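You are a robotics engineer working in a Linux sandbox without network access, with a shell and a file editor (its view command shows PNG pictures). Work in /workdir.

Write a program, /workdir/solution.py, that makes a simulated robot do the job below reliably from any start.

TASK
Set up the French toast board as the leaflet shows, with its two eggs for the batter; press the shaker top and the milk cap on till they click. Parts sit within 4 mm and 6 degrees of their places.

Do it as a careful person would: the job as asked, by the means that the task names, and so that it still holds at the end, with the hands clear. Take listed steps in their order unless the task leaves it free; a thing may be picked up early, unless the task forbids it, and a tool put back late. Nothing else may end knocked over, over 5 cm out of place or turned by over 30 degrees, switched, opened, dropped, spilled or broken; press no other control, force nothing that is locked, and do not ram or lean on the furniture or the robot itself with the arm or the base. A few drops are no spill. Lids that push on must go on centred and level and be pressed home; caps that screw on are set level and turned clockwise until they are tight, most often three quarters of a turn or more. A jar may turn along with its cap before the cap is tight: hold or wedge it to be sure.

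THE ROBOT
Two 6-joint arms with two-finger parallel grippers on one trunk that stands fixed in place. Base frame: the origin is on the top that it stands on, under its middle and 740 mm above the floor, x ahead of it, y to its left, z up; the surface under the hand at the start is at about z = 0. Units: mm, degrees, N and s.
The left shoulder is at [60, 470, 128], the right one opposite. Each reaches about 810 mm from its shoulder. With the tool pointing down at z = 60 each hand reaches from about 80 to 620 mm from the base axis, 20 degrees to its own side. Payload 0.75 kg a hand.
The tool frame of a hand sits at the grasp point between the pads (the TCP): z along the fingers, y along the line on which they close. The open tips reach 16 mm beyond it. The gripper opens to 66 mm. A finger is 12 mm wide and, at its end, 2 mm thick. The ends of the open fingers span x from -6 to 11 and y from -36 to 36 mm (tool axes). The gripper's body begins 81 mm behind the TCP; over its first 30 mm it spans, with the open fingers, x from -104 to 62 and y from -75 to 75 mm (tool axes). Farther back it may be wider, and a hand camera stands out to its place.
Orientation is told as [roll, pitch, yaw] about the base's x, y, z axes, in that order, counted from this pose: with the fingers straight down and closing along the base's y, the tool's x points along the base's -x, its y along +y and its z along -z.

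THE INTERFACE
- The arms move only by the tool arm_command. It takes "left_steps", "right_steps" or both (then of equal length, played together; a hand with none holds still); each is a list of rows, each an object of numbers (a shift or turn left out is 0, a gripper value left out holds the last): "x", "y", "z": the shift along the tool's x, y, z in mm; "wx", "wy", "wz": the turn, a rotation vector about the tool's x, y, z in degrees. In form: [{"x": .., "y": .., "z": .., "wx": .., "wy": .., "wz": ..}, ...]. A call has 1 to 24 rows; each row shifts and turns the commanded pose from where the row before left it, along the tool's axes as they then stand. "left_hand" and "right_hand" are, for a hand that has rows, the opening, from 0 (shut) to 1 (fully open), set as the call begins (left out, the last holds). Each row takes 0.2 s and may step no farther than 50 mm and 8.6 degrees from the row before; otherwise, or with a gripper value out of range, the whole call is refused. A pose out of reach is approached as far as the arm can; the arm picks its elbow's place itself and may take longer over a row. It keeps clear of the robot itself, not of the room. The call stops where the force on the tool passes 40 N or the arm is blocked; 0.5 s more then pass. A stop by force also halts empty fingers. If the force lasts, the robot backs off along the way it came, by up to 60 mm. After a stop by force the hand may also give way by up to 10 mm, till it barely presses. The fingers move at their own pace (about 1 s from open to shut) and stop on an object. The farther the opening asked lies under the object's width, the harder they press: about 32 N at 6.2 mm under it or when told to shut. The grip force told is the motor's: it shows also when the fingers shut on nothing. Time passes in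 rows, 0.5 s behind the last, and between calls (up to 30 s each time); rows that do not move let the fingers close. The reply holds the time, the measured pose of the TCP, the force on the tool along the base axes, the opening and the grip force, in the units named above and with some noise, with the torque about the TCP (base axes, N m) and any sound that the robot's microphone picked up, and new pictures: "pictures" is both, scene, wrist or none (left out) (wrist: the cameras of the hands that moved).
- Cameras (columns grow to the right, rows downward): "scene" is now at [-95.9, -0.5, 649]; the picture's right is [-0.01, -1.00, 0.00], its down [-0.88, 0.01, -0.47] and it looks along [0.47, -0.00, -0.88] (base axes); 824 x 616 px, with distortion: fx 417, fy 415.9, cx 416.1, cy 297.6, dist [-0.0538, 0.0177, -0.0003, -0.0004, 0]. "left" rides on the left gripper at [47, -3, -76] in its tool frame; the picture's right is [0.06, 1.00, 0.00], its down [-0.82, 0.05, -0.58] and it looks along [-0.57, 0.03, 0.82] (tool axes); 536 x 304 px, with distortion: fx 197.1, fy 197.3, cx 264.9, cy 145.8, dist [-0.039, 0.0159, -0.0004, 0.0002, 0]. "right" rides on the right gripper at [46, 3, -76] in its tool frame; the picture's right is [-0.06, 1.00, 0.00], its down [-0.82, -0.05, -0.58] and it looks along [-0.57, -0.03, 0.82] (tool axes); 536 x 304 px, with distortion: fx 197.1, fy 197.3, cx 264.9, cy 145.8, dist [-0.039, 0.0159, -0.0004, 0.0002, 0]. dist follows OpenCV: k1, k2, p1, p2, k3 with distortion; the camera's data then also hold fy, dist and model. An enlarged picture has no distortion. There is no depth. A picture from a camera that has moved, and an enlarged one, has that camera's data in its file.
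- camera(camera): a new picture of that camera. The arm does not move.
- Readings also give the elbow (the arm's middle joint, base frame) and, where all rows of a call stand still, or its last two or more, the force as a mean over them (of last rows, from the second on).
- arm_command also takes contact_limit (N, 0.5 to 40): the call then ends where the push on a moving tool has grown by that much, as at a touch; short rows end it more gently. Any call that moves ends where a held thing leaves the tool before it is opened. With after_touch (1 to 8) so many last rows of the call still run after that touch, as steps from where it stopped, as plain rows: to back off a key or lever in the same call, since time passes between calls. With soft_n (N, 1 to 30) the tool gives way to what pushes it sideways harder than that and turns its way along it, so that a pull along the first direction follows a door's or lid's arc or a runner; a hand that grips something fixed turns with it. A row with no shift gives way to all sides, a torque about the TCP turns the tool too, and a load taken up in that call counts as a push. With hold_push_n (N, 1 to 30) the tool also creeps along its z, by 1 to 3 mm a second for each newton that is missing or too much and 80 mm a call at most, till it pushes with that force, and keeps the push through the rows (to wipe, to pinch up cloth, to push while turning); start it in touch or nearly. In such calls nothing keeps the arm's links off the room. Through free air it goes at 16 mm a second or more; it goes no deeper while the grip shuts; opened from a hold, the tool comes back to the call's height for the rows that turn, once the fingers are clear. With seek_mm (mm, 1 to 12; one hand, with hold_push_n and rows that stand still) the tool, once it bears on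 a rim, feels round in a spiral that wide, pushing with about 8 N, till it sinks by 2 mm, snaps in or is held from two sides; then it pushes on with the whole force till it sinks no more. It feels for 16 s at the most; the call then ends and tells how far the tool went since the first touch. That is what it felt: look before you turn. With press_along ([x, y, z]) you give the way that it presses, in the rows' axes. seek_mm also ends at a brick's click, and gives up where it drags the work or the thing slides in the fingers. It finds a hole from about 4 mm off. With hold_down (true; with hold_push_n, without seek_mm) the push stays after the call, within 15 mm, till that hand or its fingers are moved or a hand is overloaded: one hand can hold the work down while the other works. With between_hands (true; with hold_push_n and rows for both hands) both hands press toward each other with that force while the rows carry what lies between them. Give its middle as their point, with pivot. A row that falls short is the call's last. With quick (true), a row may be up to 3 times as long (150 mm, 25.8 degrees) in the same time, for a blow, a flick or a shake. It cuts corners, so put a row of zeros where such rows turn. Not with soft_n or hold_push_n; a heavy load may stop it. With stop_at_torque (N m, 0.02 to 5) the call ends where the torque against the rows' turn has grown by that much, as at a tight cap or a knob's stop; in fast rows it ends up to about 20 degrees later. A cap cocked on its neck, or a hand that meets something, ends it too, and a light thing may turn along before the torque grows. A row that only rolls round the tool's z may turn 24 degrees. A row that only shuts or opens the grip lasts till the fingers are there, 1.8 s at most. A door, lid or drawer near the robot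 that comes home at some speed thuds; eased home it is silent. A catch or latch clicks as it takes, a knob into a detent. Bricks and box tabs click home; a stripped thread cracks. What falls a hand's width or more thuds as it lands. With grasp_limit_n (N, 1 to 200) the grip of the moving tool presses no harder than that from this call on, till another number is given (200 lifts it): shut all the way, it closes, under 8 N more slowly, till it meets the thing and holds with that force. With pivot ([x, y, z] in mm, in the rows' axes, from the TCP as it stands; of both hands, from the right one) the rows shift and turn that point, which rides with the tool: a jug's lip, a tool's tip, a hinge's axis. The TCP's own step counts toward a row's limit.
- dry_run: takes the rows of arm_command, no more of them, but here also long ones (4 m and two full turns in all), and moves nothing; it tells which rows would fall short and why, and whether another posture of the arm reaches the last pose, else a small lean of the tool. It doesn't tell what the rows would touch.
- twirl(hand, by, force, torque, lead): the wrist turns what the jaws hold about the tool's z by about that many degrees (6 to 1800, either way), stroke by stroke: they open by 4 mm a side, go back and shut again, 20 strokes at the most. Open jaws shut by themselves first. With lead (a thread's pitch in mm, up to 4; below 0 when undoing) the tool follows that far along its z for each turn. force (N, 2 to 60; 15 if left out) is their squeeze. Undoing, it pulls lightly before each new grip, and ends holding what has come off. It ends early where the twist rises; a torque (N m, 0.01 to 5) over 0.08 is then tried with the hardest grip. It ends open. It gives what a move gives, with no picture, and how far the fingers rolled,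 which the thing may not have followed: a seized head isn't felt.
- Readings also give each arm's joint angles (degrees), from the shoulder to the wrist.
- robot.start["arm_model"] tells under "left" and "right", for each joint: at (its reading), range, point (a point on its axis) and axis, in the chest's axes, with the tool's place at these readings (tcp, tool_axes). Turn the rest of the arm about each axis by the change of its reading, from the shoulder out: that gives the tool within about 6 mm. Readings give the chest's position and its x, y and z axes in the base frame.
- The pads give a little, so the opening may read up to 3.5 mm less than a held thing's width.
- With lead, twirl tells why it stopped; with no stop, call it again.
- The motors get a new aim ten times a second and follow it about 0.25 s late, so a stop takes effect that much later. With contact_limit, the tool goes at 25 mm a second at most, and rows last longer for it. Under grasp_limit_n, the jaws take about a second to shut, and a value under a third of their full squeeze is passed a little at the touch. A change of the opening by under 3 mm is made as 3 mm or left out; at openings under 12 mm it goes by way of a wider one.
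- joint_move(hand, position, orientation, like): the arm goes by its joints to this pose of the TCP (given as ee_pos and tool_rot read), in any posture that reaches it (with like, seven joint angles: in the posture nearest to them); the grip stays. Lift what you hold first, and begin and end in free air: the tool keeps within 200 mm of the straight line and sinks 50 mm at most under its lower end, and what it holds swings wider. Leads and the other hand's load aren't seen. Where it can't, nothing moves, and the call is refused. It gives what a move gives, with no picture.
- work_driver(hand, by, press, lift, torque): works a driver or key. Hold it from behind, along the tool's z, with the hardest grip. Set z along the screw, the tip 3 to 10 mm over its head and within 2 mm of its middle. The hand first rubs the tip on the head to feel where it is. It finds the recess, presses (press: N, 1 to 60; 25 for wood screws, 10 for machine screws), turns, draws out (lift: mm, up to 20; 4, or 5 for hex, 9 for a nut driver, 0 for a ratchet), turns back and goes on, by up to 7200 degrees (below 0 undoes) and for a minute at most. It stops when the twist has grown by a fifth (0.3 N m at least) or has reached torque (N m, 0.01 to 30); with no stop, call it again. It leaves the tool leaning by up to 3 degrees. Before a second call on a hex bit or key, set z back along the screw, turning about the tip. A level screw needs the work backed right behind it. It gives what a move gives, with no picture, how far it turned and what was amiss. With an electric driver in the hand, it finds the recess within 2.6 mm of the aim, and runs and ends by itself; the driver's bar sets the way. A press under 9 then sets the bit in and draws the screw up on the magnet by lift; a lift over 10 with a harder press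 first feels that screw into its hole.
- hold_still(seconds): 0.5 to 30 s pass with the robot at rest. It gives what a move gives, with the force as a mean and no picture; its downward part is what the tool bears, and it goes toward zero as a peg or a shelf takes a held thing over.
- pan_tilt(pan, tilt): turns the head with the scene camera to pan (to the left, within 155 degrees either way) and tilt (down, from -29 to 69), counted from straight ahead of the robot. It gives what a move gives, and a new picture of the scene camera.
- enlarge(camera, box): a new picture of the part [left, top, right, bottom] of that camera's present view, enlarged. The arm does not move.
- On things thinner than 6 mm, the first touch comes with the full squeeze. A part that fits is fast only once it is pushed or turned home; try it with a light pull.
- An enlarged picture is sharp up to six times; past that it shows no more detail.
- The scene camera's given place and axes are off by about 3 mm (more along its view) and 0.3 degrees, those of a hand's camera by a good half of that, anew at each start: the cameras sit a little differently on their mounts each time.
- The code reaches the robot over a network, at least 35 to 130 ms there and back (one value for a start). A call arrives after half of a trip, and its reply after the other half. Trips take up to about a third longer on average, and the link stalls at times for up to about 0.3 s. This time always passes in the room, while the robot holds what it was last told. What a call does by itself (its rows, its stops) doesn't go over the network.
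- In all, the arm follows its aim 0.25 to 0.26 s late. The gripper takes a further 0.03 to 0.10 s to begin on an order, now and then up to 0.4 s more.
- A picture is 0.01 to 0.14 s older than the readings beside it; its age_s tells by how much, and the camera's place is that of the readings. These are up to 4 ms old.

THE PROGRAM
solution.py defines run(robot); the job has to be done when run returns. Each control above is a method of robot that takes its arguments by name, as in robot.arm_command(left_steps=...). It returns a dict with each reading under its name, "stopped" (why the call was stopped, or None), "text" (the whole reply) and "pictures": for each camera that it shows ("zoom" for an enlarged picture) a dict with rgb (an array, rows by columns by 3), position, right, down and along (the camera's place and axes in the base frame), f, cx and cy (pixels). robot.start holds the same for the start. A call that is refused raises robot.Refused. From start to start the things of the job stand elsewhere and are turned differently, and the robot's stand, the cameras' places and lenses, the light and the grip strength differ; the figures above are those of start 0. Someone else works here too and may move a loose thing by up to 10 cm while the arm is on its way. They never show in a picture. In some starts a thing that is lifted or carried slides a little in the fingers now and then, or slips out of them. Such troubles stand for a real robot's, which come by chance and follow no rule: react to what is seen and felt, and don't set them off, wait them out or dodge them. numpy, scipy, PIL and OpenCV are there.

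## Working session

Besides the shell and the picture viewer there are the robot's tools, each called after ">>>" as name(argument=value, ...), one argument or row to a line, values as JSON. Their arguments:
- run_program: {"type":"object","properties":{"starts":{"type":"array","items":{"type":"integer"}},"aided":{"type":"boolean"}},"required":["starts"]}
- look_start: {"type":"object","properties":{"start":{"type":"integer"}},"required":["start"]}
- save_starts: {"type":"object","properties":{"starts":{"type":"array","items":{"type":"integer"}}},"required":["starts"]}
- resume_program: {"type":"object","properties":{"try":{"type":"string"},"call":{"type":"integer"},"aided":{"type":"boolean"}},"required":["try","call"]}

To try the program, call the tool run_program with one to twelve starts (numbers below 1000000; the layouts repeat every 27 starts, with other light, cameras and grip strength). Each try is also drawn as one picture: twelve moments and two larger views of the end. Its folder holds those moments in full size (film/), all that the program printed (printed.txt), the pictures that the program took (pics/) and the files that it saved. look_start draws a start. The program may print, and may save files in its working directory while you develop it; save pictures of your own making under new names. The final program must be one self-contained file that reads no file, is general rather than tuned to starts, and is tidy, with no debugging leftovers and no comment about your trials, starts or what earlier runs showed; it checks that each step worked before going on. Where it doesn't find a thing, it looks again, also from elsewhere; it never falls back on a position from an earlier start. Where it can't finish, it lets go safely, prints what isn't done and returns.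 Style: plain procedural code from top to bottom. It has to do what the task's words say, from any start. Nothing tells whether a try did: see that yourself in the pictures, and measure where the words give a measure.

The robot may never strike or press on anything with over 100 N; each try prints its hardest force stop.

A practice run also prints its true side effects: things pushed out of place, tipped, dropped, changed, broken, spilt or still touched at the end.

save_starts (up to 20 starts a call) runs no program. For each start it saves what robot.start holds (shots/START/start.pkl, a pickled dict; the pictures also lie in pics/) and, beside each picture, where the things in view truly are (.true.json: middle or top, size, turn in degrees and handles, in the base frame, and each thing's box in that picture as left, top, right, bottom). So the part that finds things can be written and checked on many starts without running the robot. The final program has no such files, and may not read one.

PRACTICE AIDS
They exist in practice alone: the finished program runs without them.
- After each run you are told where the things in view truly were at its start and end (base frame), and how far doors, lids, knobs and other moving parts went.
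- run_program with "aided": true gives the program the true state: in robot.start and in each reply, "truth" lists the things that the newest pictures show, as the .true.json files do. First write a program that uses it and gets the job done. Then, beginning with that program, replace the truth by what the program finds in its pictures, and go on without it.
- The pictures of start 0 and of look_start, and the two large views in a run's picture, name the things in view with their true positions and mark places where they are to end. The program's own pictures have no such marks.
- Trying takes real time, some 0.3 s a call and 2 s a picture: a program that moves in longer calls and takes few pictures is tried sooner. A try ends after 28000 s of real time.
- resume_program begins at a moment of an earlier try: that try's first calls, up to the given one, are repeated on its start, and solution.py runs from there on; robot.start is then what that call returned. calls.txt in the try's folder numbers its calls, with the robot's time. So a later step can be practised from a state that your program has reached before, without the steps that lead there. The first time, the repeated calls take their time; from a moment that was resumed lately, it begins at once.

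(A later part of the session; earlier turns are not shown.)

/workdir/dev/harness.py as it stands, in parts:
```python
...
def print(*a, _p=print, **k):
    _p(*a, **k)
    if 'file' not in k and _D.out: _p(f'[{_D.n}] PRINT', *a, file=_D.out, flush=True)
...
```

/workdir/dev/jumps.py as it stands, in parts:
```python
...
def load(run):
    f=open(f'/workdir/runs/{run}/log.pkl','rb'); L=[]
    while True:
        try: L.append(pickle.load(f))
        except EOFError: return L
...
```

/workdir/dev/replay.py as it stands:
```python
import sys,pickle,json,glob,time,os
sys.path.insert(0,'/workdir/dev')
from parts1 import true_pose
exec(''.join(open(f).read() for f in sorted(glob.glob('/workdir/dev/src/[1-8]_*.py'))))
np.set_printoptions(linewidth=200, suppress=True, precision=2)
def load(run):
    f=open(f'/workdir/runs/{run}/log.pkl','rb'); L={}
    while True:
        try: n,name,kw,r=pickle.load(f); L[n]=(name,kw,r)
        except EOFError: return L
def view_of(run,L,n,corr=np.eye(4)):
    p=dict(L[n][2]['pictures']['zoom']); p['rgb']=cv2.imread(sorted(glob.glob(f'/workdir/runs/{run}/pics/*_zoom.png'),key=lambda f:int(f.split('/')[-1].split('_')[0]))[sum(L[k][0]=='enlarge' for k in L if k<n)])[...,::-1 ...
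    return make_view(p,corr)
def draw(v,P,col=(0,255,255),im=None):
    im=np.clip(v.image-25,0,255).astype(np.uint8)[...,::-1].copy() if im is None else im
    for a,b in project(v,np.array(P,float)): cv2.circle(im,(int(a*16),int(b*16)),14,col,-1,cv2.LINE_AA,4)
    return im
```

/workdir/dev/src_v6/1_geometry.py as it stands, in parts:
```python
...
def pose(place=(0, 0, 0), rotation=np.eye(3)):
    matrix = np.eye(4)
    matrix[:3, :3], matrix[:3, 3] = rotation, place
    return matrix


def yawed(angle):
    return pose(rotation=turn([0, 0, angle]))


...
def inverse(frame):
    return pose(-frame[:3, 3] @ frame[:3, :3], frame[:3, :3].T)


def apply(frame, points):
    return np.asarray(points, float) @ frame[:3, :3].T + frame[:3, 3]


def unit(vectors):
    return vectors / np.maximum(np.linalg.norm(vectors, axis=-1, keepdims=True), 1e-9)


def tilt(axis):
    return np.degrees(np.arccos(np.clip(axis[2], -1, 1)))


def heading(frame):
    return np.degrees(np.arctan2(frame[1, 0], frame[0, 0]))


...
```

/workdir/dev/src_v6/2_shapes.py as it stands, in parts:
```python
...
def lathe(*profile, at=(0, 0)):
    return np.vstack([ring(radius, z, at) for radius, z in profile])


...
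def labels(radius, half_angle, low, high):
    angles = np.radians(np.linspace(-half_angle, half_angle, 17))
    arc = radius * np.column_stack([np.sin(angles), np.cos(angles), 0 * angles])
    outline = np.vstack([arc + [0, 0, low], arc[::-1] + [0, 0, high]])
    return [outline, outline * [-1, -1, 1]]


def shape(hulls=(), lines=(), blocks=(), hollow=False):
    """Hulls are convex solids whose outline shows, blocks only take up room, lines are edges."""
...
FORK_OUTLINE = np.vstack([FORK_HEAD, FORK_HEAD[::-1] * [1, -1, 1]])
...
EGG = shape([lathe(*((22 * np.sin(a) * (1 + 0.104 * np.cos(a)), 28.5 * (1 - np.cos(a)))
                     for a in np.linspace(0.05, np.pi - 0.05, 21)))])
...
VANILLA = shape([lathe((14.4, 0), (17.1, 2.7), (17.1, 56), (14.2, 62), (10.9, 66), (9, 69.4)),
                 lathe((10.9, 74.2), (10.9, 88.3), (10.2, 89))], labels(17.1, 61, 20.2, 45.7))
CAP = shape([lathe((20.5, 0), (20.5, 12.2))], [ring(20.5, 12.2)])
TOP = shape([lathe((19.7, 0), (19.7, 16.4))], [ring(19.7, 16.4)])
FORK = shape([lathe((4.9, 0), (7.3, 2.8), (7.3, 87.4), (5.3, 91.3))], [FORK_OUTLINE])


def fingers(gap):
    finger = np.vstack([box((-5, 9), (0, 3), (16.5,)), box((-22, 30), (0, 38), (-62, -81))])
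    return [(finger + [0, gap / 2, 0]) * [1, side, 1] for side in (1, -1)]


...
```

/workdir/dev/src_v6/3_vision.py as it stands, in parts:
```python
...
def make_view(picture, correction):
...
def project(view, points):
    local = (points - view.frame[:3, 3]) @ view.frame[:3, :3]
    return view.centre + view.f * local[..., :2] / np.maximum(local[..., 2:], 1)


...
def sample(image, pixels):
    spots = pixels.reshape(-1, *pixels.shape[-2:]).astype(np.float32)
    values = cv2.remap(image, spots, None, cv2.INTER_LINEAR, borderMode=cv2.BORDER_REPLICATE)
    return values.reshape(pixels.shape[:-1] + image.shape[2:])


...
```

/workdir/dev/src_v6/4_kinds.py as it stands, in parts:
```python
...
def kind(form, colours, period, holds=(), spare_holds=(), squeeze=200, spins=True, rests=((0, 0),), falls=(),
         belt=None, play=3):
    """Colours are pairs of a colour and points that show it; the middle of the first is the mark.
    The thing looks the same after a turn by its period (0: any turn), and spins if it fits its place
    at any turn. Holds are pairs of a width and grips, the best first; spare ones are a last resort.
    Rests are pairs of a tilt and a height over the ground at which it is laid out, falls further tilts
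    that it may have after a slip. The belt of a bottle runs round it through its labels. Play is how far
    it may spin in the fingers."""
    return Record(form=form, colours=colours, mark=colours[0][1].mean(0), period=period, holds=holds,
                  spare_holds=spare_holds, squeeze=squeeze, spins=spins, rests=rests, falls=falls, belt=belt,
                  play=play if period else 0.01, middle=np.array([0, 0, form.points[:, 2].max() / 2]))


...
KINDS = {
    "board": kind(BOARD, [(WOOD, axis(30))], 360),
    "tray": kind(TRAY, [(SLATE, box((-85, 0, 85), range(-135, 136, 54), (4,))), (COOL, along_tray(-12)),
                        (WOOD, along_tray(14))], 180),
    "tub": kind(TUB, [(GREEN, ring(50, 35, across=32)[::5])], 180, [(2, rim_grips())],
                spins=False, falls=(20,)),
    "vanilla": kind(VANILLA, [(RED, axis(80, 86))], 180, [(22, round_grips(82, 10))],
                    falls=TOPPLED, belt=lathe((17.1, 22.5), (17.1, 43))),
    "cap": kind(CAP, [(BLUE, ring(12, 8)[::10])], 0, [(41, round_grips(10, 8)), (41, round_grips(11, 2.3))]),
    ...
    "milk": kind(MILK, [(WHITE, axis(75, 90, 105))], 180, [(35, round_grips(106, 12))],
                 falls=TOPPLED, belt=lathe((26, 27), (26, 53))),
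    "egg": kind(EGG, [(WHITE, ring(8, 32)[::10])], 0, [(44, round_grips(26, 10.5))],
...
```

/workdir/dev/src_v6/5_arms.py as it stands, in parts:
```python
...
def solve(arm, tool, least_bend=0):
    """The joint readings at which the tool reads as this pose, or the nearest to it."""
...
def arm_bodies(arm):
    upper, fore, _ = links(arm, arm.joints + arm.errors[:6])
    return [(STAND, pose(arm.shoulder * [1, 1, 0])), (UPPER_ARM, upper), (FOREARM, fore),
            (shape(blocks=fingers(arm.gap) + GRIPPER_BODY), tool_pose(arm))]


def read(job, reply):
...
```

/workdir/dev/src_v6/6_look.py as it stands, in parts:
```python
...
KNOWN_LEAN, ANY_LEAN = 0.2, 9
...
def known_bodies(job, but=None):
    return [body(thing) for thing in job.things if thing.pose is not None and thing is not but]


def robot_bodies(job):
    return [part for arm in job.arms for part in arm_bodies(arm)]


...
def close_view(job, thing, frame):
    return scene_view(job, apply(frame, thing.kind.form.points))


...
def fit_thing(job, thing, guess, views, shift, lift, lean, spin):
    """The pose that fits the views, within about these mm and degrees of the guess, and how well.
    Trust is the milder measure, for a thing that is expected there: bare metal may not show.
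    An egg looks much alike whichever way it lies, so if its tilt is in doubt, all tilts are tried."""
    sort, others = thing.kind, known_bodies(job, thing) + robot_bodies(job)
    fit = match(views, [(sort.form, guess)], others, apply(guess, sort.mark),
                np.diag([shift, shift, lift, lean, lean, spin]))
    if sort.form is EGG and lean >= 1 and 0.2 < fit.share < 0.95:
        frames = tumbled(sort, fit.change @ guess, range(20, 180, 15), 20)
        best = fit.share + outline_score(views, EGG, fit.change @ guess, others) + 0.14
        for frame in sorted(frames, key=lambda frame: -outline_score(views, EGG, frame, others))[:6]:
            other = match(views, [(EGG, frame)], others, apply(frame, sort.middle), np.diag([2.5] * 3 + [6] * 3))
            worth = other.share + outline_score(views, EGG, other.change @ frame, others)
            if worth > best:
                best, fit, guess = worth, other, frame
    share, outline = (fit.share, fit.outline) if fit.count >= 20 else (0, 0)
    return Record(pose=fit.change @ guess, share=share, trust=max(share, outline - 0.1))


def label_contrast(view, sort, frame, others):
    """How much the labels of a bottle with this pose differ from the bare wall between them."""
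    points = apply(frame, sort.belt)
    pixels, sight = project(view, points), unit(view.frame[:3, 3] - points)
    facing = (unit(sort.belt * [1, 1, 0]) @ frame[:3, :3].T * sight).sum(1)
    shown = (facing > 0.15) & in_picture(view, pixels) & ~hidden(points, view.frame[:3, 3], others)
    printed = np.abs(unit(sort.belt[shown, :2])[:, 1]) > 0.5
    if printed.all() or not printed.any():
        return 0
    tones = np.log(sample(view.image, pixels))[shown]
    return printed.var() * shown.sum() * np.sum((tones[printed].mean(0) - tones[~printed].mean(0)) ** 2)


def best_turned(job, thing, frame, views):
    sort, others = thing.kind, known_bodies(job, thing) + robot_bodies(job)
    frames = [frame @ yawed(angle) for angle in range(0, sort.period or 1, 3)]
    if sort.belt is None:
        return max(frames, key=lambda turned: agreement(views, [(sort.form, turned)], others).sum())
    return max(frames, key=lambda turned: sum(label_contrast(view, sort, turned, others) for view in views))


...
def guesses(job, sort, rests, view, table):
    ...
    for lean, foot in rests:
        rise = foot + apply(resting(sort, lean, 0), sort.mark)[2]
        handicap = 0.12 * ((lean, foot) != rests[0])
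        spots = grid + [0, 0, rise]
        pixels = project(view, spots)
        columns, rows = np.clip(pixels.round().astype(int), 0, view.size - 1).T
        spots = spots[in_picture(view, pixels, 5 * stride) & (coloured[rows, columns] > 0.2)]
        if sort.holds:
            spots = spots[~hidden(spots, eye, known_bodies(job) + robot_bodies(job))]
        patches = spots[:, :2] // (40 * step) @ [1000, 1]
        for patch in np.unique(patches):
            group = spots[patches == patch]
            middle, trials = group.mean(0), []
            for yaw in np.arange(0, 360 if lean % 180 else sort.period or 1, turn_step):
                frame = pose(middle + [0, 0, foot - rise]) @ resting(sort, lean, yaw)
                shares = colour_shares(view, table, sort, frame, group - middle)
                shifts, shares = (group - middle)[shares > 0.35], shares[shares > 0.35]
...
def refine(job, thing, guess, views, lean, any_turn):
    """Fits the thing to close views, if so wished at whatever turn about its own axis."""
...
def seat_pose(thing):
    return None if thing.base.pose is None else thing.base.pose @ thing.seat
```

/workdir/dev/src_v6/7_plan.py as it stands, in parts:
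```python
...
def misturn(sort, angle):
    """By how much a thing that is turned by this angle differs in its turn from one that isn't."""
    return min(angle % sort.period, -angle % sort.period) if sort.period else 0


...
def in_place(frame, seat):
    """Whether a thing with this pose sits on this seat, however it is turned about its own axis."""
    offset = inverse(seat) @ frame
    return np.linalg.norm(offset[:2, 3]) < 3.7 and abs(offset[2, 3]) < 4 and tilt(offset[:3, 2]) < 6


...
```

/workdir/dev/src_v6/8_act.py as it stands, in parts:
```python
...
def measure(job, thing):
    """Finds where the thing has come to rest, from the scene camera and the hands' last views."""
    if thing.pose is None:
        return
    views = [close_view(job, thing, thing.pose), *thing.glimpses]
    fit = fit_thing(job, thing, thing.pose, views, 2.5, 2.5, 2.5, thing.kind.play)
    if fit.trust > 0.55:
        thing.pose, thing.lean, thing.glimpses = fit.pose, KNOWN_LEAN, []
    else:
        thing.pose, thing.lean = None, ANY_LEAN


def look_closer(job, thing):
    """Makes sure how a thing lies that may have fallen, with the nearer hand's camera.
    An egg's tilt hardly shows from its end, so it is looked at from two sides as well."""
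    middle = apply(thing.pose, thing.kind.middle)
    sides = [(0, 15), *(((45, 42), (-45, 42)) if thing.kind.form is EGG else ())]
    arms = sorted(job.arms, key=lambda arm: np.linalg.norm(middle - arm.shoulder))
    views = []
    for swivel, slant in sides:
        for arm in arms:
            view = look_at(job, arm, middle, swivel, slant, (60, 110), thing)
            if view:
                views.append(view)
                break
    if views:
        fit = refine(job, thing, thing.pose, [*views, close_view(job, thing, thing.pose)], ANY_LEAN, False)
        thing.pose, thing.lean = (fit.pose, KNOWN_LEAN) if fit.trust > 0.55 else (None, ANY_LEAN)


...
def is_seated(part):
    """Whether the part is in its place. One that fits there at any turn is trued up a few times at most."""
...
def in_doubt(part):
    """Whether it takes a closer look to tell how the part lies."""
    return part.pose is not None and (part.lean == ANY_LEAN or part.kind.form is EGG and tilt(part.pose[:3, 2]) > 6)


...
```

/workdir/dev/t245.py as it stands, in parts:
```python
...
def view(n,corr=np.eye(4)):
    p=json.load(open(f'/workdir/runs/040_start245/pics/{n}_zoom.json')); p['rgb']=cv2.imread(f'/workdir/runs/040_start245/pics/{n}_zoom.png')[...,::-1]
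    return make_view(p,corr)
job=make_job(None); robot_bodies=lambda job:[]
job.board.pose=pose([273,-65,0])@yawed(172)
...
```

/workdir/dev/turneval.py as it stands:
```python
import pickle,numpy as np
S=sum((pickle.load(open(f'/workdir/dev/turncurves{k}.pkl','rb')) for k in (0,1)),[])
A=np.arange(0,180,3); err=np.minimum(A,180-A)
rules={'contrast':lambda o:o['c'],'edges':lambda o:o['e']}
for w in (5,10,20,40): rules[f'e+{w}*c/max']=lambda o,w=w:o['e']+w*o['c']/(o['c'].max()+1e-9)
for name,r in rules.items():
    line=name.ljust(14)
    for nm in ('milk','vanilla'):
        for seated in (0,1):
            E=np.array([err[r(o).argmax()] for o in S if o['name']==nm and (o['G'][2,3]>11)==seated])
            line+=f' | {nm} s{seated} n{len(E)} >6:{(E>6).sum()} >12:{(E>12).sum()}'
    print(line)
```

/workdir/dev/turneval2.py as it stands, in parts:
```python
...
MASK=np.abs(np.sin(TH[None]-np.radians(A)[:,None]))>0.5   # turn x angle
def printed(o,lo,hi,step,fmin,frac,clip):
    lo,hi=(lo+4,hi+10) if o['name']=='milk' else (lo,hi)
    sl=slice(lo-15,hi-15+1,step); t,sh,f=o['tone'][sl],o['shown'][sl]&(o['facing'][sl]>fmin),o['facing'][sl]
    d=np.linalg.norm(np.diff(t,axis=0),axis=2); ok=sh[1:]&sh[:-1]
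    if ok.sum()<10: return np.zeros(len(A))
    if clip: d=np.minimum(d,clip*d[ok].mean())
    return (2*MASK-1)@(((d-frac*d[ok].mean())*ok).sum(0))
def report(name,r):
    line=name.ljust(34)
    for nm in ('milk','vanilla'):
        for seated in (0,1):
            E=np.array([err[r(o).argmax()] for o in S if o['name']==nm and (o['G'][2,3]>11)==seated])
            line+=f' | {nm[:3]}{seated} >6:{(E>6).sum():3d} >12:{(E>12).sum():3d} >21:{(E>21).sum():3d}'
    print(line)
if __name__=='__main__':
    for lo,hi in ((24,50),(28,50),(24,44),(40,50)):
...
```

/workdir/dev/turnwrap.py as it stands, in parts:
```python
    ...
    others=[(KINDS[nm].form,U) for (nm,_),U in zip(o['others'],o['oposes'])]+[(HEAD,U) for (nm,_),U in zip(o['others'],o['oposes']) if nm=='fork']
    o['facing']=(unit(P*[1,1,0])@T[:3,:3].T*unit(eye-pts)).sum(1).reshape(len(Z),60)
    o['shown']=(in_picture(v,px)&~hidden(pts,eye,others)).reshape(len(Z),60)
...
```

```bash
cd /workdir; cat > dev/turnshow2.py <<'EOF'
import pickle,numpy as np,cv2
S=pickle.load(open('/workdir/dev/turnwrap.pkl','rb'))
V=[o for o in S if o['name']=='vanilla']; rows=[]
B=[o for o in V if o['G'][2,3]<11][::24]+[o for o in V if o['G'][2,3]>11][::7]
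for o in B[:28]:
    m=(o['shown']&(o['facing']>0.1))[...,None]; t=o['tone']
    a=np.clip(np.exp(t)-25,0,255)*m
    rg=np.clip(128+(t[...,:1]-t[...,1:2]-0.15)*400,0,255)*m; bg=np.clip(128+(t[...,2:]-t[...,1:2]+0.4)*300,0,255)*m
    im=np.hstack([a[...,::-1],np.repeat(rg,3,2),np.repeat(bg,3,2)])[44::-1].astype(np.uint8)
    im=cv2.resize(im,None,fx=4,fy=2,interpolation=cv2.INTER_NEAREST)
    for k in range(3):
        for x in (5,25,35,55): im[:8,(k*60+x)*4]=(0,255,255)
    rows.append(im)
while len(rows)%2: rows.append(rows[0]*0)
cv2.imwrite('/workdir/dev/a.png',np.vstack([np.hstack(rows[i:i+2]) for i in range(0,len(rows),2)]))
EOF
python3 dev/turnshow2.py
```

```text
(no output)
```

View /workdir/dev/a.png

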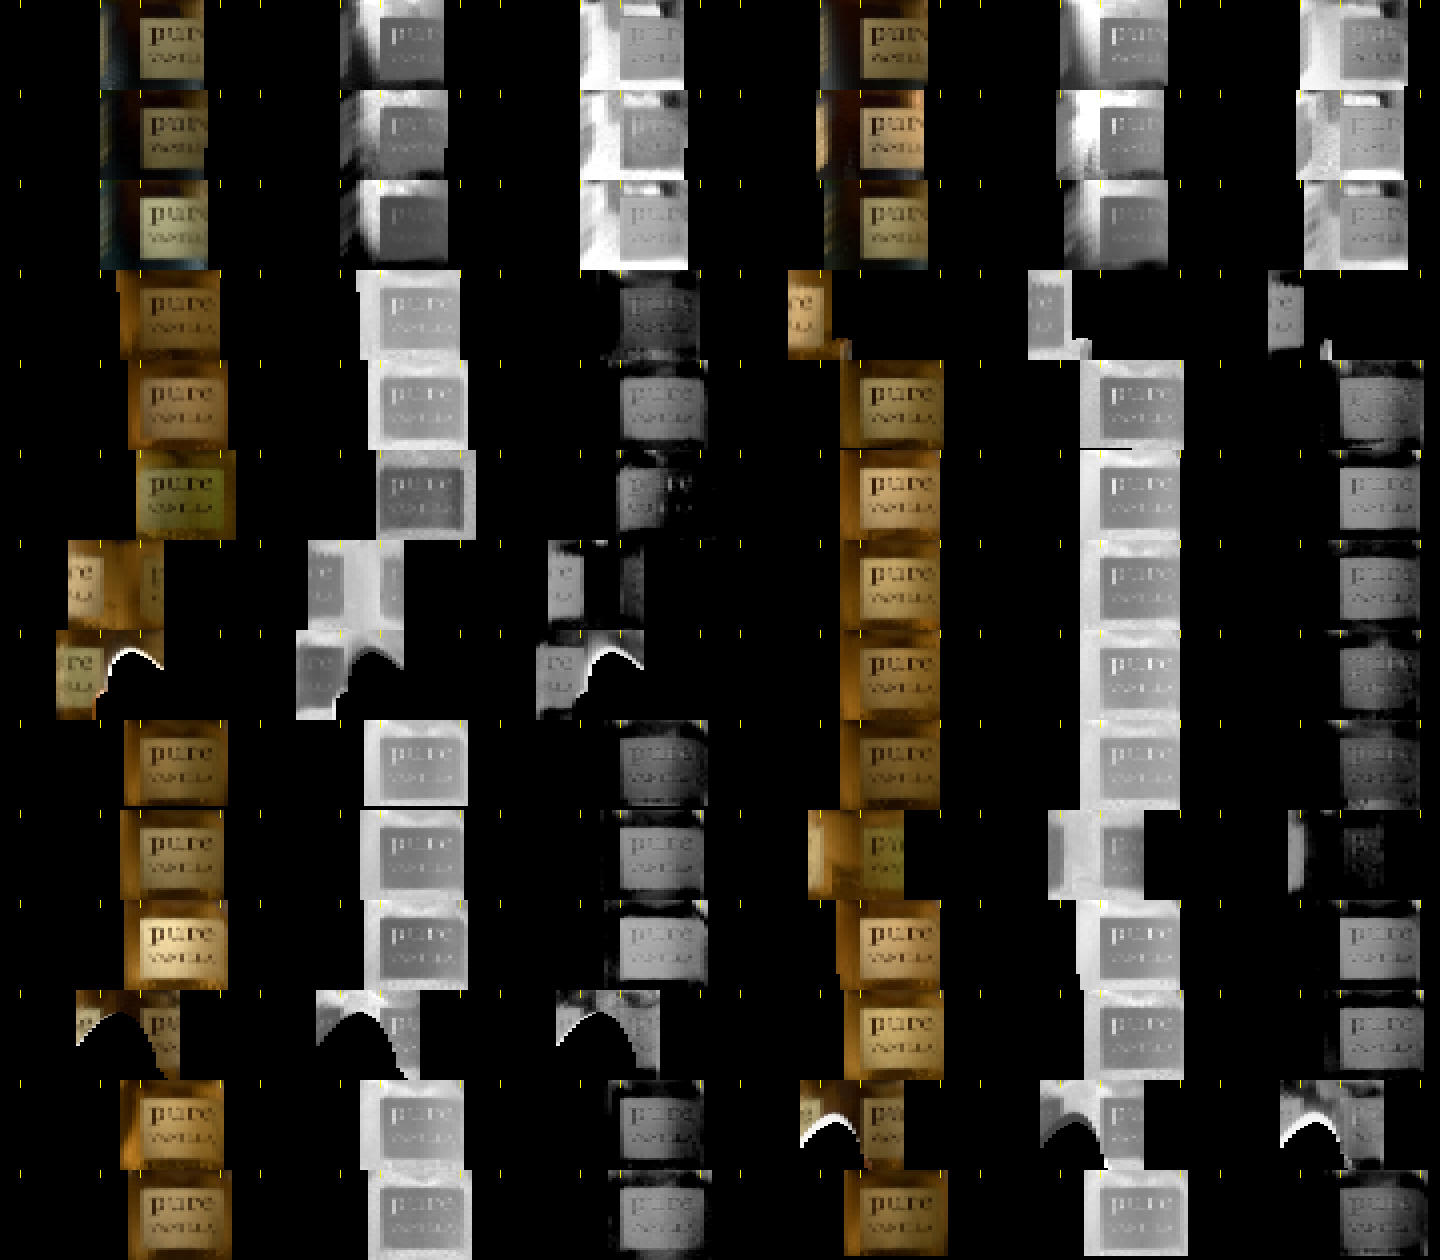

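```bash
cd /workdir; cat > dev/turneval3.py <<'EOF'
import sys; sys.path.insert(0,'/workdir/dev')
from turneval2 import *
def fisher(o,zv,zm,fmin=0.15,ridge=1e-4,chroma=False):
    zs,top=(zm,56) if o['name']=='milk' else (zv,45.7)
    k=np.array(zs)-15; sh=o['shown'][k]&(o['facing'][k]>fmin); t=o['tone'][k][sh]
    if len(t)<10: return np.zeros(len(A))
    if chroma: t=t[:,:1]-t[:,1:2]
    t=t-t.mean(0); P=(MASK[:,None,:]&(np.array(zs)<top)[None,:,None])[:,sh].astype(float); P-=P.mean(1,keepdims=True)
    c=P@t/len(t); C=np.linalg.inv(t.T@t/len(t)+ridge*np.eye(t.shape[1]))
    return np.einsum('ai,ij,aj->a',c,C,c)/(P.var(1)+1e-6)
if __name__=='__main__':
  report('old',lambda o:o['c'])
  for zv,zm in (((23,43,48),(27,53,59)),((23,33,43,48),(27,53,59,62)),((23,33,43,49),(27,53,60)),((23,32,43,48,51),(27,53,59,62)),((32,43,48),(27,53,59)),((23,27,31,35,39,43,48),(27,32,37,42,47,53,59)),((23,33,43),(27,53))):
    for fmin in (0.1,0.2):
      report(f'{zv} {fmin}',lambda o:fisher(o,zv,zm,fmin))
  report('chroma',lambda o:fisher(o,(23,33,43,48),(27,53,59),chroma=True))
EOF
python3 dev/turneval3.py
```

```text
old                                | mil0 >6:  0 >12:  0 >21:  0 | mil1 >6:  3 >12:  3 >21:  3 | van0 >6:  2 >12:  0 >21:  0 | van1 >6: 75 >12: 73 >21: 61
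(23, 43, 48) 0.1                   | mil0 >6:  0 >12:  0 >21:  0 | mil1 >6:  0 >12:  0 >21:  0 | van0 >6:103 >12:102 >21:102 | van1 >6: 78 >12: 75 >21: 70
(23, 43, 48) 0.2                   | mil0 >6:  0 >12:  0 >21:  0 | mil1 >6:  2 >12:  2 >21:  2 | van0 >6:113 >12:112 >21:110 | van1 >6: 95 >12: 94 >21: 90
(23, 33, 43, 48) 0.1               | mil0 >6:  0 >12:  0 >21:  0 | mil1 >6:  2 >12:  2 >21:  2 | van0 >6: 49 >12: 49 >21: 49 | van1 >6: 72 >12: 70 >21: 68
(23, 33, 43, 48) 0.2               | mil0 >6:  0 >12:  0 >21:  0 | mil1 >6:  2 >12:  2 >21:  2 | van0 >6: 62 >12: 62 >21: 60 | van1 >6: 98 >12: 97 >21: 94
(23, 33, 43, 49) 0.1               | mil0 >6:  0 >12:  0 >21:  0 | mil1 >6:  0 >12:  0 >21:  0 | van0 >6: 38 >12: 38 >21: 38 | van1 >6: 74 >12: 72 >21: 69
(23, 33, 43, 49) 0.2               | mil0 >6:  0 >12:  0 >21:  0 | mil1 >6:  2 >12:  2 >21:  2 | van0 >6: 51 >12: 51 >21: 49 | van1 >6: 99 >12: 98 >21: 95
(23, 32, 43, 48, 51) 0.1           | mil0 >6:  0 >12:  0 >21:  0 | mil1 >6:  2 >12:  2 >21:  2 | van0 >6: 10 >12: 10 >21: 10 | van1 >6: 43 >12: 43 >21: 41
(23, 32, 43, 48, 51) 0.2           | mil0 >6:  0 >12:  0 >21:  0 | mil1 >6:  2 >12:  2 >21:  2 | van0 >6: 10 >12: 10 >21: 10 | van1 >6: 55 >12: 55 >21: 52
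(32, 43, 48) 0.1                   | mil0 >6:  0 >12:  0 >21:  0 | mil1 >6:  0 >12:  0 >21:  0 | van0 >6:102 >12:102 >21: 98 | van1 >6: 66 >12: 65 >21: 56
(32, 43, 48) 0.2                   | mil0 >6:  0 >12:  0 >21:  0 | mil1 >6:  2 >12:  2 >21:  2 | van0 >6:112 >12:112 >21:108 | van1 >6: 73 >12: 73 >21: 65
(23, 27, 31, 35, 39, 43, 48) 0.1   | mil0 >6:  0 >12:  0 >21:  0 | mil1 >6:  0 >12:  0 >21:  0 | van0 >6:  2 >12:  2 >21:  2 | van1 >6: 65 >12: 65 >21: 64
(23, 27, 31, 35, 39, 43, 48) 0.2   | mil0 >6:  0 >12:  0 >21:  0 | mil1 >6: 19 >12: 19 >21: 19 | van0 >6:  4 >12:  4 >21:  3 | van1 >6: 80 >12: 80 >21: 79
(23, 33, 43) 0.1                   | mil0 >6:  0 >12:  0 >21:  0 | mil1 >6:  0 >12:  0 >21:  0 | van0 >6:  0 >12:  0 >21:  0 | van1 >6: 43 >12: 43 >21: 42
(23, 33, 43) 0.2                   | mil0 >6:  0 >12:  0 >21:  0 | mil1 >6:  4 >12:  4 >21:  4 | van0 >6:  0 >12:  0 >21:  0 | van1 >6: 45 >12: 45 >21: 43
chroma                             | mil0 >6:  0 >12:  0 >21:  0 | mil1 >6:  3 >12:  2 >21:  2 | van0 >6:140 >12:140 >21:124 | van1 >6:105 >12:105 >21:102
```

```bash
cd /workdir; cat > dev/labelavg.py <<'EOF'
exec(open('/workdir/dev/replay.py').read())
S=sum((pickle.load(open(f'/workdir/dev/turncurves{k}.pkl','rb')) for k in (0,1)),[])
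ims=[]
for nm,r in (('vanilla',17.1),('milk',26)):
  for seated in (0,1):
    Z=np.arange(10,70,0.25); TH=np.radians(np.arange(180,360,1.0)); P=np.stack(np.broadcast_arrays(r*np.cos(TH)[None],r*np.sin(TH)[None],Z[:,None]),-1)
    acc=np.zeros(P.shape); w=np.zeros(P.shape[:2]); dz=[]
    for o in S:
        if o['name']!=nm or (o['G'][2,3]>11)!=seated: continue
        p=dict(o['p']); p['rgb']=cv2.imread(o['file'])[...,::-1]; v=make_view(p,np.eye(4)); eye=v.frame[:3,3]
        for flip in (0,180):
            T=o['G']@yawed(flip); pts=apply(T,P); f=(unit(P*[1,1,0])@T[:3,:3].T*unit(eye-pts)).sum(-1); m=np.clip(f-0.15,0,1)
            acc+=np.log(sample(v.image,project(v,pts)))*m[...,None]; w+=m
    a=acc/np.maximum(w,1e-6)[...,None]; rg=a[...,0]-a[...,1]+(0 if nm=='milk' else -0.3*a[...,1])
    col=rg[:,50:130].mean(1); d=np.gradient(col); print(nm,seated,'z edges',Z[d.argmin()],Z[d.argmax()],end=' ')
    row=rg[(Z>(24 if nm=='vanilla' else 27))&(Z<(45 if nm=='vanilla' else 52))].mean(0); d=np.gradient(row); print('angles',d[15:45].argmin()+15-90,d[135:165].argmax()+135-90)
    ims.append(cv2.resize(np.clip(np.exp(a)-25,0,255)[::-1,:,::-1].astype(np.uint8),(540,480)))
cv2.imwrite('/workdir/dev/a.png',np.vstack([np.hstack(ims[:2]),np.hstack(ims[2:])]))
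EOF
python3 dev/labelavg.py
```

```text
vanilla 0 z edges 20.0 50.75 angles -62 68
vanilla 1 z edges 20.0 50.5 angles -61 61
milk 0 z edges 25.25 55.0 angles -59 58
milk 1 z edges 25.25 55.25 angles -59 59
```

View /workdir/dev/a.png

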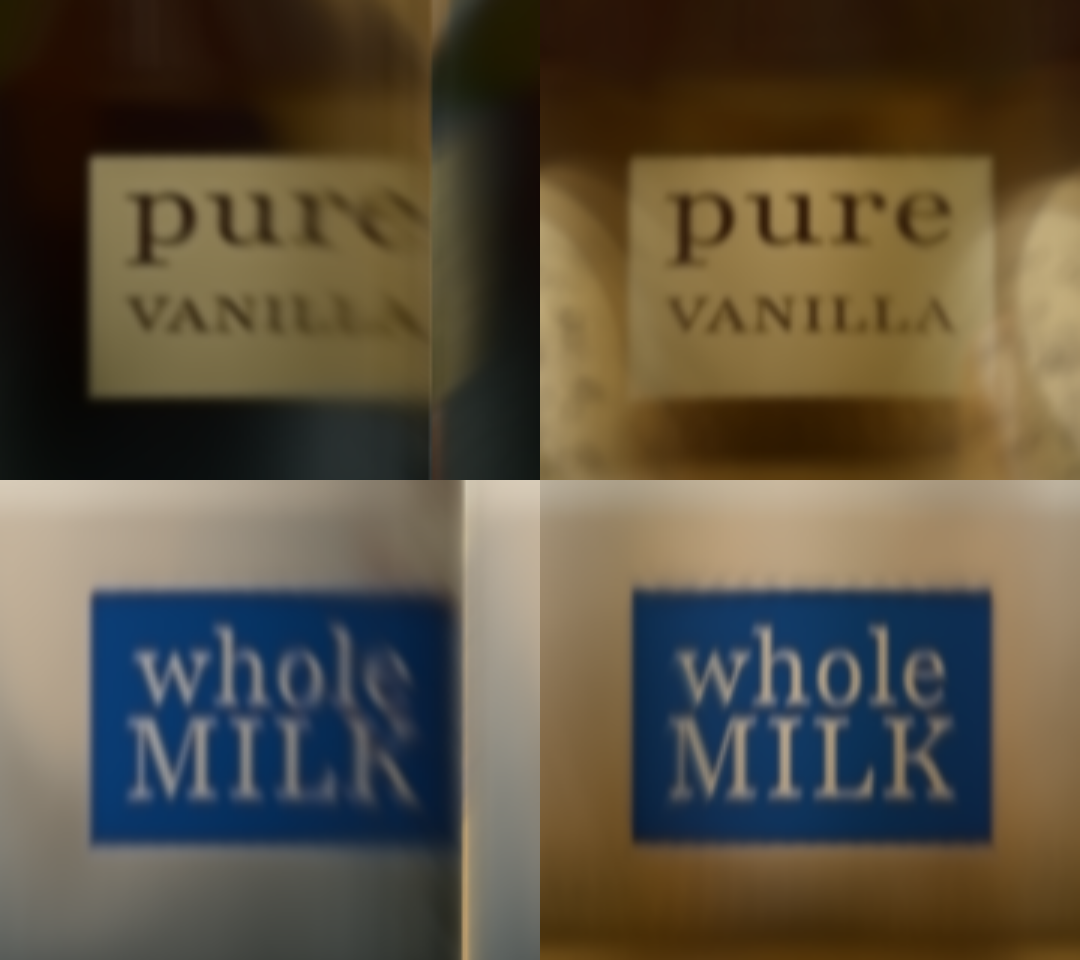

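```bash
cd /workdir; sed -i 's/labels(17.1, 61, 20.2, 45.7)/labels(17.1, 60.5, 20.2, 50.6)/' dev/src/2_shapes.py; grep -n "labels(17" dev/src/2_shapes.py
(OMP_NUM_THREADS=1 python3 dev/turncurves.py 0 & OMP_NUM_THREADS=1 python3 dev/turncurves.py 1; wait); python3 dev/turnwrap.py; python3 dev/turneval.py
sed -i 's/(zv,45.7)/(zv,50.6)/' dev/turneval3.py
cat > dev/turneval4.py <<'EOF'
import sys; sys.path.insert(0,'/workdir/dev')
from turneval3 import *
for zv,zm in (((24,36,48,53),(27,53,59)),((24,48,53),(27,53,59)),((24,36,48,53,55),(27,53,59,62)),((23,26,36,48,53),(27,53,60)),((17,24,36,48,53),(21,27,53,59)),((24,36,48),(27,53))):
    for fmin in (0.1,0.2):
      report(f'{zv} {fmin}',lambda o:fisher(o,zv,zm,fmin))
EOF
python3 dev/turneval4.py
```

```text
79:                 lathe((10.9, 74.2), (10.9, 88.3), (10.2, 89))], labels(17.1, 60.5, 20.2, 50.6))
369
370
contrast       | milk s0 n136 >6:0 >12:0 | milk s1 n308 >6:3 >12:3 | vanilla s0 n144 >6:2 >12:0 | vanilla s1 n151 >6:78 >12:75
edges          | milk s0 n136 >6:18 >12:18 | milk s1 n308 >6:94 >12:92 | vanilla s0 n144 >6:2 >12:2 | vanilla s1 n151 >6:59 >12:54
e+5*c/max      | milk s0 n136 >6:14 >12:12 | milk s1 n308 >6:56 >12:56 | vanilla s0 n144 >6:0 >12:0 | vanilla s1 n151 >6:52 >12:46
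e+10*c/max     | milk s0 n136 >6:13 >12:11 | milk s1 n308 >6:24 >12:23 | vanilla s0 n144 >6:0 >12:0 | vanilla s1 n151 >6:42 >12:36
e+20*c/max     | milk s0 n136 >6:9 >12:5 | milk s1 n308 >6:5 >12:5 | vanilla s0 n144 >6:0 >12:0 | vanilla s1 n151 >6:45 >12:38
e+40*c/max     | milk s0 n136 >6:1 >12:0 | milk s1 n308 >6:2 >12:2 | vanilla s0 n144 >6:0 >12:0 | vanilla s1 n151 >6:46 >12:43
(24, 36, 48, 53) 0.1               | mil0 >6:  0 >12:  0 >21:  0 | mil1 >6:  0 >12:  0 >21:  0 | van0 >6:  0 >12:  0 >21:  0 | van1 >6: 13 >12: 13 >21: 13
(24, 36, 48, 53) 0.2               | mil0 >6:  0 >12:  0 >21:  0 | mil1 >6:  2 >12:  2 >21:  2 | van0 >6:  0 >12:  0 >21:  0 | van1 >6: 18 >12: 18 >21: 17
(24, 48, 53) 0.1                   | mil0 >6:  0 >12:  0 >21:  0 | mil1 >6:  0 >12:  0 >21:  0 | van0 >6:  0 >12:  0 >21:  0 | van1 >6: 18 >12: 16 >21: 15
(24, 48, 53) 0.2                   | mil0 >6:  0 >12:  0 >21:  0 | mil1 >6:  2 >12:  2 >21:  2 | van0 >6:  0 >12:  0 >21:  0 | van1 >6: 18 >12: 18 >21: 18
(24, 36, 48, 53, 55) 0.1           | mil0 >6:  0 >12:  0 >21:  0 | mil1 >6:  2 >12:  2 >21:  2 | van0 >6:  0 >12:  0 >21:  0 | van1 >6: 17 >12: 17 >21: 17
(24, 36, 48, 53, 55) 0.2           | mil0 >6:  0 >12:  0 >21:  0 | mil1 >6:  2 >12:  2 >21:  2 | van0 >6:  0 >12:  0 >21:  0 | van1 >6: 18 >12: 18 >21: 17
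(23, 26, 36, 48, 53) 0.1           | mil0 >6:  0 >12:  0 >21:  0 | mil1 >6:  0 >12:  0 >21:  0 | van0 >6:  0 >12:  0 >21:  0 | van1 >6: 14 >12: 10 >21: 10
(23, 26, 36, 48, 53) 0.2           | mil0 >6:  0 >12:  0 >21:  0 | mil1 >6:  2 >12:  2 >21:  2 | van0 >6:  0 >12:  0 >21:  0 | van1 >6: 19 >12: 19 >21: 18
(17, 24, 36, 48, 53) 0.1           | mil0 >6:  8 >12:  0 >21:  0 | mil1 >6: 35 >12: 23 >21: 15 | van0 >6: 14 >12: 14 >21:  4 | van1 >6: 30 >12: 30 >21: 26
(17, 24, 36, 48, 53) 0.2           | mil0 >6:  0 >12:  0 >21:  0 | mil1 >6: 84 >12: 43 >21: 21 | van0 >6:  5 >12:  5 >21:  1 | van1 >6: 24 >12: 24 >21: 19
(24, 36, 48) 0.1                   | mil0 >6:  0 >12:  0 >21:  0 | mil1 >6:  0 >12:  0 >21:  0 | van0 >6:  0 >12:  0 >21:  0 | van1 >6: 22 >12: 22 >21: 22
(24, 36, 48) 0.2                   | mil0 >6:  0 >12:  0 >21:  0 | mil1 >6:  4 >12:  4 >21:  4 | van0 >6:  0 >12:  0 >21:  0 | van1 >6: 26 >12: 26 >21: 26
```

```bash
cd /workdir; python3 - <<'EOF'
s=open('dev/turnwrap.py').read()
s=s.replace("    o['facing']=","    D=pose((o['G']-o['things'][o['k']][1])[:3,3]); others=[(f,D@U) for f,U in others]\n    o['facing']=")
open('dev/turnwrap.py','w').write(s)
EOF
python3 dev/turnwrap.py; python3 dev/turneval4.py | head -8
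cat > dev/turnshow3.py <<'EOF'
exec(open('/workdir/dev/replay.py').read())
from turneval3 import fisher,S,A,err
B=[(o,fisher(o,(24,36,48,53),(27,53,59),0.1)) for o in S]; B=[(o,c) for o,c in B if err[c.argmax()]>6][:18]
ims=[]
for o,cv in B:
    p=dict(o['p']); p['rgb']=cv2.imread(o['file'])[...,::-1]; v=make_view(p,np.eye(4)); sort=KINDS[o['name']]
    uv=project(v,apply(o['G'],sort.form.points)); c=(uv.min(0)+uv.max(0))/2; h=np.ptp(uv,axis=0).max()*0.6
    im=cv2.imread(o['file']); k=np.array((24,36,48,53))-15; sh=(o['shown'][k]&(o['facing'][k]>0.1)).ravel()
    im=draw(v,apply(o['H'],lathe(*((17.1,z) for z in (24,36,48,53))))[sh],im=im)
    im=cv2.getRectSubPix(im,(int(1.5*h),int(2*h)),tuple(map(float,c))); im=cv2.resize(im,(255,340),interpolation=cv2.INTER_CUBIC)
    cv2.putText(im,f"{o['run'][-4:]} {A[cv.argmax()]} {cv.max():.2f} {cv[0]:.2f}",(2,16),0,0.55,(0,255,255),2); ims.append(im)
while len(ims)%6: ims.append(ims[0]*0)
cv2.imwrite('/workdir/dev/a.png',np.vstack([np.hstack(ims[i:i+6]) for i in range(0,len(ims),6)]))
EOF
python3 dev/turnshow3.py
```

```text
(24, 36, 48, 53) 0.1               | mil0 >6:  0 >12:  0 >21:  0 | mil1 >6:  0 >12:  0 >21:  0 | van0 >6:  0 >12:  0 >21:  0 | van1 >6: 12 >12: 12 >21: 12
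(24, 36, 48, 53) 0.2               | mil0 >6:  0 >12:  0 >21:  0 | mil1 >6:  2 >12:  2 >21:  2 | van0 >6:  0 >12:  0 >21:  0 | van1 >6: 14 >12: 14 >21: 13
(24, 48, 53) 0.1                   | mil0 >6:  0 >12:  0 >21:  0 | mil1 >6:  0 >12:  0 >21:  0 | van0 >6:  0 >12:  0 >21:  0 | van1 >6: 15 >12: 14 >21: 14
(24, 48, 53) 0.2                   | mil0 >6:  0 >12:  0 >21:  0 | mil1 >6:  2 >12:  2 >21:  2 | van0 >6:  0 >12:  0 >21:  0 | van1 >6: 15 >12: 15 >21: 15
(24, 36, 48, 53, 55) 0.1           | mil0 >6:  0 >12:  0 >21:  0 | mil1 >6:  2 >12:  2 >21:  2 | van0 >6:  0 >12:  0 >21:  0 | van1 >6: 15 >12: 15 >21: 15
(24, 36, 48, 53, 55) 0.2           | mil0 >6:  0 >12:  0 >21:  0 | mil1 >6:  2 >12:  2 >21:  2 | van0 >6:  0 >12:  0 >21:  0 | van1 >6: 17 >12: 17 >21: 16
(23, 26, 36, 48, 53) 0.1           | mil0 >6:  0 >12:  0 >21:  0 | mil1 >6:  0 >12:  0 >21:  0 | van0 >6:  0 >12:  0 >21:  0 | van1 >6: 12 >12: 12 >21: 12
(23, 26, 36, 48, 53) 0.2           | mil0 >6:  0 >12:  0 >21:  0 | mil1 >6:  2 >12:  2 >21:  2 | van0 >6:  0 >12:  0 >21:  0 | van1 >6: 14 >12: 14 >21: 13
```

View /workdir/dev/a.png

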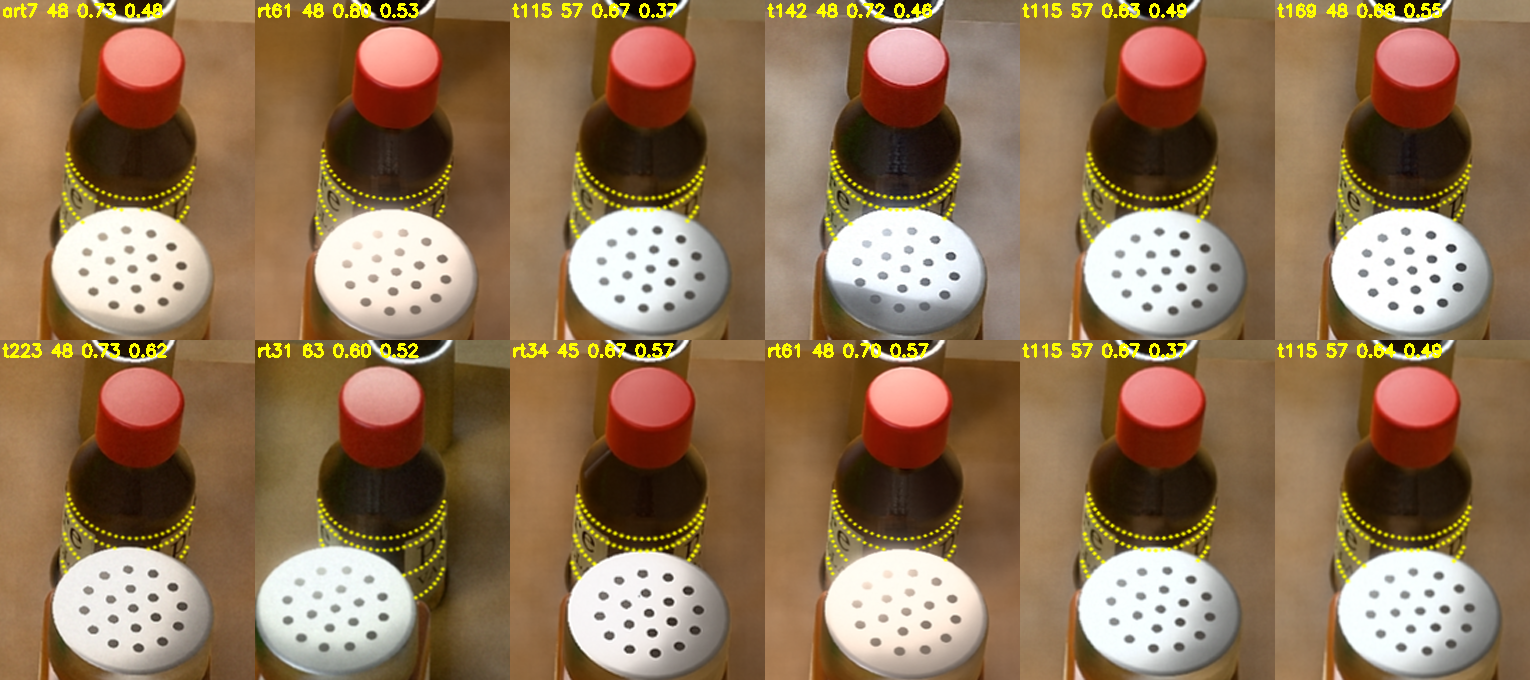

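```bash
cd /workdir; python3 - <<'EOF'
import glob
def sub(old,new,count=1):
    hits=[f for f in glob.glob('dev/src/*.py') if old in open(f).read()]
    assert len(hits)==1,(old,hits); s=open(hits[0]).read(); assert s.count(old)==count,(old,s.count(old))
    open(hits[0],'w').write(s.replace(old,new))
sub('''(5.3, 91.3))], [FORK_OUTLINE])
''','''(5.3, 91.3))], [FORK_OUTLINE])
FORK_PLATE = shape(blocks=[np.vstack([FORK_OUTLINE + [x, 0, 0] for x in (-1.5, 1.5)])])
''')
sub('belt=lathe((17.1, 22.5), (17.1, 43))','belt=lathe((17.1, 24), (17.1, 36), (17.1, 48), (17.1, 53))')
sub('belt=lathe((26, 27), (26, 53))','belt=lathe((26, 27), (26, 53), (26, 59))')
sub('''The belt of a bottle runs round it through its labels. Play is how far
    it may spin in the fingers."""''','''The belt of a bottle is rings through its labels and one above them.
    Play is how far it may spin in the fingers."""''')
sub('''def robot_bodies(job):
    return [part for arm in job.arms for part in arm_bodies(arm)]
''','''def in_the_way(job, but=None):
    """The bodies that can hide something from a camera."""
    bodies = known_bodies(job, but) + [part for arm in job.arms for part in arm_bodies(arm)]
    return bodies + [(FORK_PLATE, frame) for form, frame in bodies if form is FORK]
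''')
sub('known_bodies(job, thing) + robot_bodies(job)','in_the_way(job, thing)',4)
sub('known_bodies(job) + robot_bodies(job)','in_the_way(job)')
sub('''"""How much the labels of a bottle with this pose differ from the bare wall between them."""''',
    '''"""How well the colours tell the labels of a bottle with this pose from its bare wall."""''')
sub('''    shown = (facing > 0.15) & in''','''    shown = (facing > 0.1) & in''')
sub('''    printed = np.abs(unit(sort.belt[shown, :2])[:, 1]) > 0.5
    if printed.all() or not printed.any():
        return 0
    tones = np.log(sample(view.image, pixels))[shown]
    return printed.var() * shown.sum() * np.sum((tones[printed].mean(0) - tones[~printed].mean(0)) ** 2)
''','''    printed = (np.abs(unit(sort.belt[shown, :2])[:, 1]) > 0.5) & (sort.belt[shown, 2] < sort.belt[-1, 2])
    if printed.all() or not printed.any():
        return 0
    tones = np.log(sample(view.image, pixels))[shown]
    step = tones[printed].mean(0) - tones[~printed].mean(0)
    return printed.var() * shown.sum() * step @ np.linalg.solve(np.cov(tones.T) + 1e-4 * np.eye(3), step)
''')
sub('''    """Finds where the thing has come to rest, from the scene camera and the hands' last views."""''',
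'''    """Finds where the thing has come to rest, from the scene camera and the hands' last views.
    A bottle's labels tell whether it is turned quite otherwise than expected."""''')
sub('''    fit = fit_thing(job, thing, thing.pose, views, 2.5, 2.5, 2.5, thing.kind.play)
    if fit.trust > 0.55:
        thing.pose, thing.lean, thing.glimpses = fit.pose, KNOWN_LEAN, []
    else:
        thing.pose, thing.lean = None, ANY_LEAN
''','''    fit = fit_thing(job, thing, thing.pose, views, 2.5, 2.5, 2.5, thing.kind.play)
    if fit.trust < 0.55:
        thing.pose, thing.lean = None, ANY_LEAN
        return
    thing.pose, thing.lean, thing.glimpses = fit.pose, KNOWN_LEAN, []
    if thing.kind.belt is not None:
        turned = best_turned(job, thing, fit.pose, views)
        if misturn(thing.kind, heading(inverse(fit.pose) @ turned)) > 10:
            thing.pose = turned
''')
sub('''    """Makes sure how a thing lies that may have fallen, with the nearer hand's camera.
    An egg's tilt hardly shows from its end, so it is looked at from two sides as well."""
    middle = apply(thing.pose, thing.kind.middle)
    sides = [(0, 15), *(((45, 42), (-45, 42)) if thing.kind.form is EGG else ())]
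''','''    """Makes sure how a thing lies, with the nearer hand's camera.
    An egg's tilt and a bottle's labels hardly show from above, so these are looked at from two sides as well."""
    middle, bottle = apply(thing.pose, thing.kind.middle), thing.kind.belt is not None
    sides = [(0, 15), *(((45, 42), (-45, 42)) if bottle or thing.kind.form is EGG else ())]
''')
sub('''close_view(job, thing, thing.pose)], ANY_LEAN, False)''','''close_view(job, thing, thing.pose)], ANY_LEAN, bottle)''')
sub('''    """Whether it takes a closer look to tell how the part lies."""
    return part.pose is not None and (part.lean == ANY_LEAN or part.kind.form is EGG and tilt(part.pose[:3, 2]) > 6)
''','''    """Whether it takes a closer look to tell how the part lies: it may have fallen, or seems to sit askew."""
    if part.pose is None:
        return False
    if part.kind.belt is not None and seat_pose(part) is not None and in_place(part.pose, seat_pose(part)):
        return not is_seated(part)
    return part.lean == ANY_LEAN or part.kind.form is EGG and tilt(part.pose[:3, 2]) > 6
''')
EOF
grep -n robot_bodies dev/src/*.py dev/harness.py
cat > dev/turneval5.py <<'EOF'
exec(open('/workdir/dev/replay.py').read())
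S=sum((pickle.load(open(f'/workdir/dev/turncurves{k}.pkl','rb')) for k in (0,1)),[])[int(sys.argv[1])::2]; R={}
for o in S:
    p=dict(o['p']); p['rgb']=cv2.imread(o['file'])[...,::-1]; v=make_view(p,np.eye(4)); sort=KINDS[o['name']]
    D=pose((o['G']-o['things'][o['k']][1])[:3,3]); others=[(KINDS[nm].form,D@U) for (nm,_),U in zip(o['others'],o['oposes'])]
    in_the_way=lambda job,t=None: others+[(FORK_PLATE,U) for f,U in others if f is FORK]
    rng=np.random.default_rng(o['n']); t=Record(kind=sort)
    fit=refine(None,t,pose(rng.normal(size=3)*[1.5,1.5,.3])@o['G']@yawed(rng.uniform(0,180)),[v],0.2,True)
    R.setdefault((o['name'],o['G'][2,3]>11),[]).append(misturn(sort,heading(fit.pose)-heading(o['G'])))
for k,E in sorted(R.items()): E=np.array(E); print(k,len(E),'median',np.median(E).round(1),'>3',(E>3).sum(),'>6',(E>6).sum(),'>12',(E>12).sum())
EOF
(OMP_NUM_THREADS=1 python3 dev/turneval5.py 0 & OMP_NUM_THREADS=1 python3 dev/turneval5.py 1; wait)
sed -i 's/robot_bodies=lambda job:\[\]/job.arms=[]/' dev/t245.py; python3 dev/t245.py | head -5
```

```text
('milk', np.False_) 73 median 0.6 >3 13 >6 1 >12 0
('milk', np.True_) 149 median 0.6 >3 0 >6 0 >12 0
('vanilla', np.False_) 82 median 0.7 >3 14 >6 2 >12 0
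('vanilla', np.True_) 66 median 1.3 >3 16 >6 8 >12 7
('milk', np.False_) 63 median 0.5 >3 11 >6 1 >12 0
('milk', np.True_) 159 median 0.7 >3 0 >6 0 >12 0
('vanilla', np.False_) 62 median 0.8 >3 9 >6 0 >12 0
('vanilla', np.True_) 85 median 1.2 >3 23 >6 10 >12 7
level 0.8366065710452643
628 like 0.59 near: trust 0.87 yaw 172  any turn: trust 0.88 yaw 171
697 like 0.51 near: trust 0.88 yaw 172  any turn: trust 0.91 yaw 171
735 like 0.51 near: trust 0.86 yaw 172  any turn: trust 0.86 yaw 171
771 like 0.48 near: trust 0.76 yaw 169  any turn: trust 0.82 yaw 47
```

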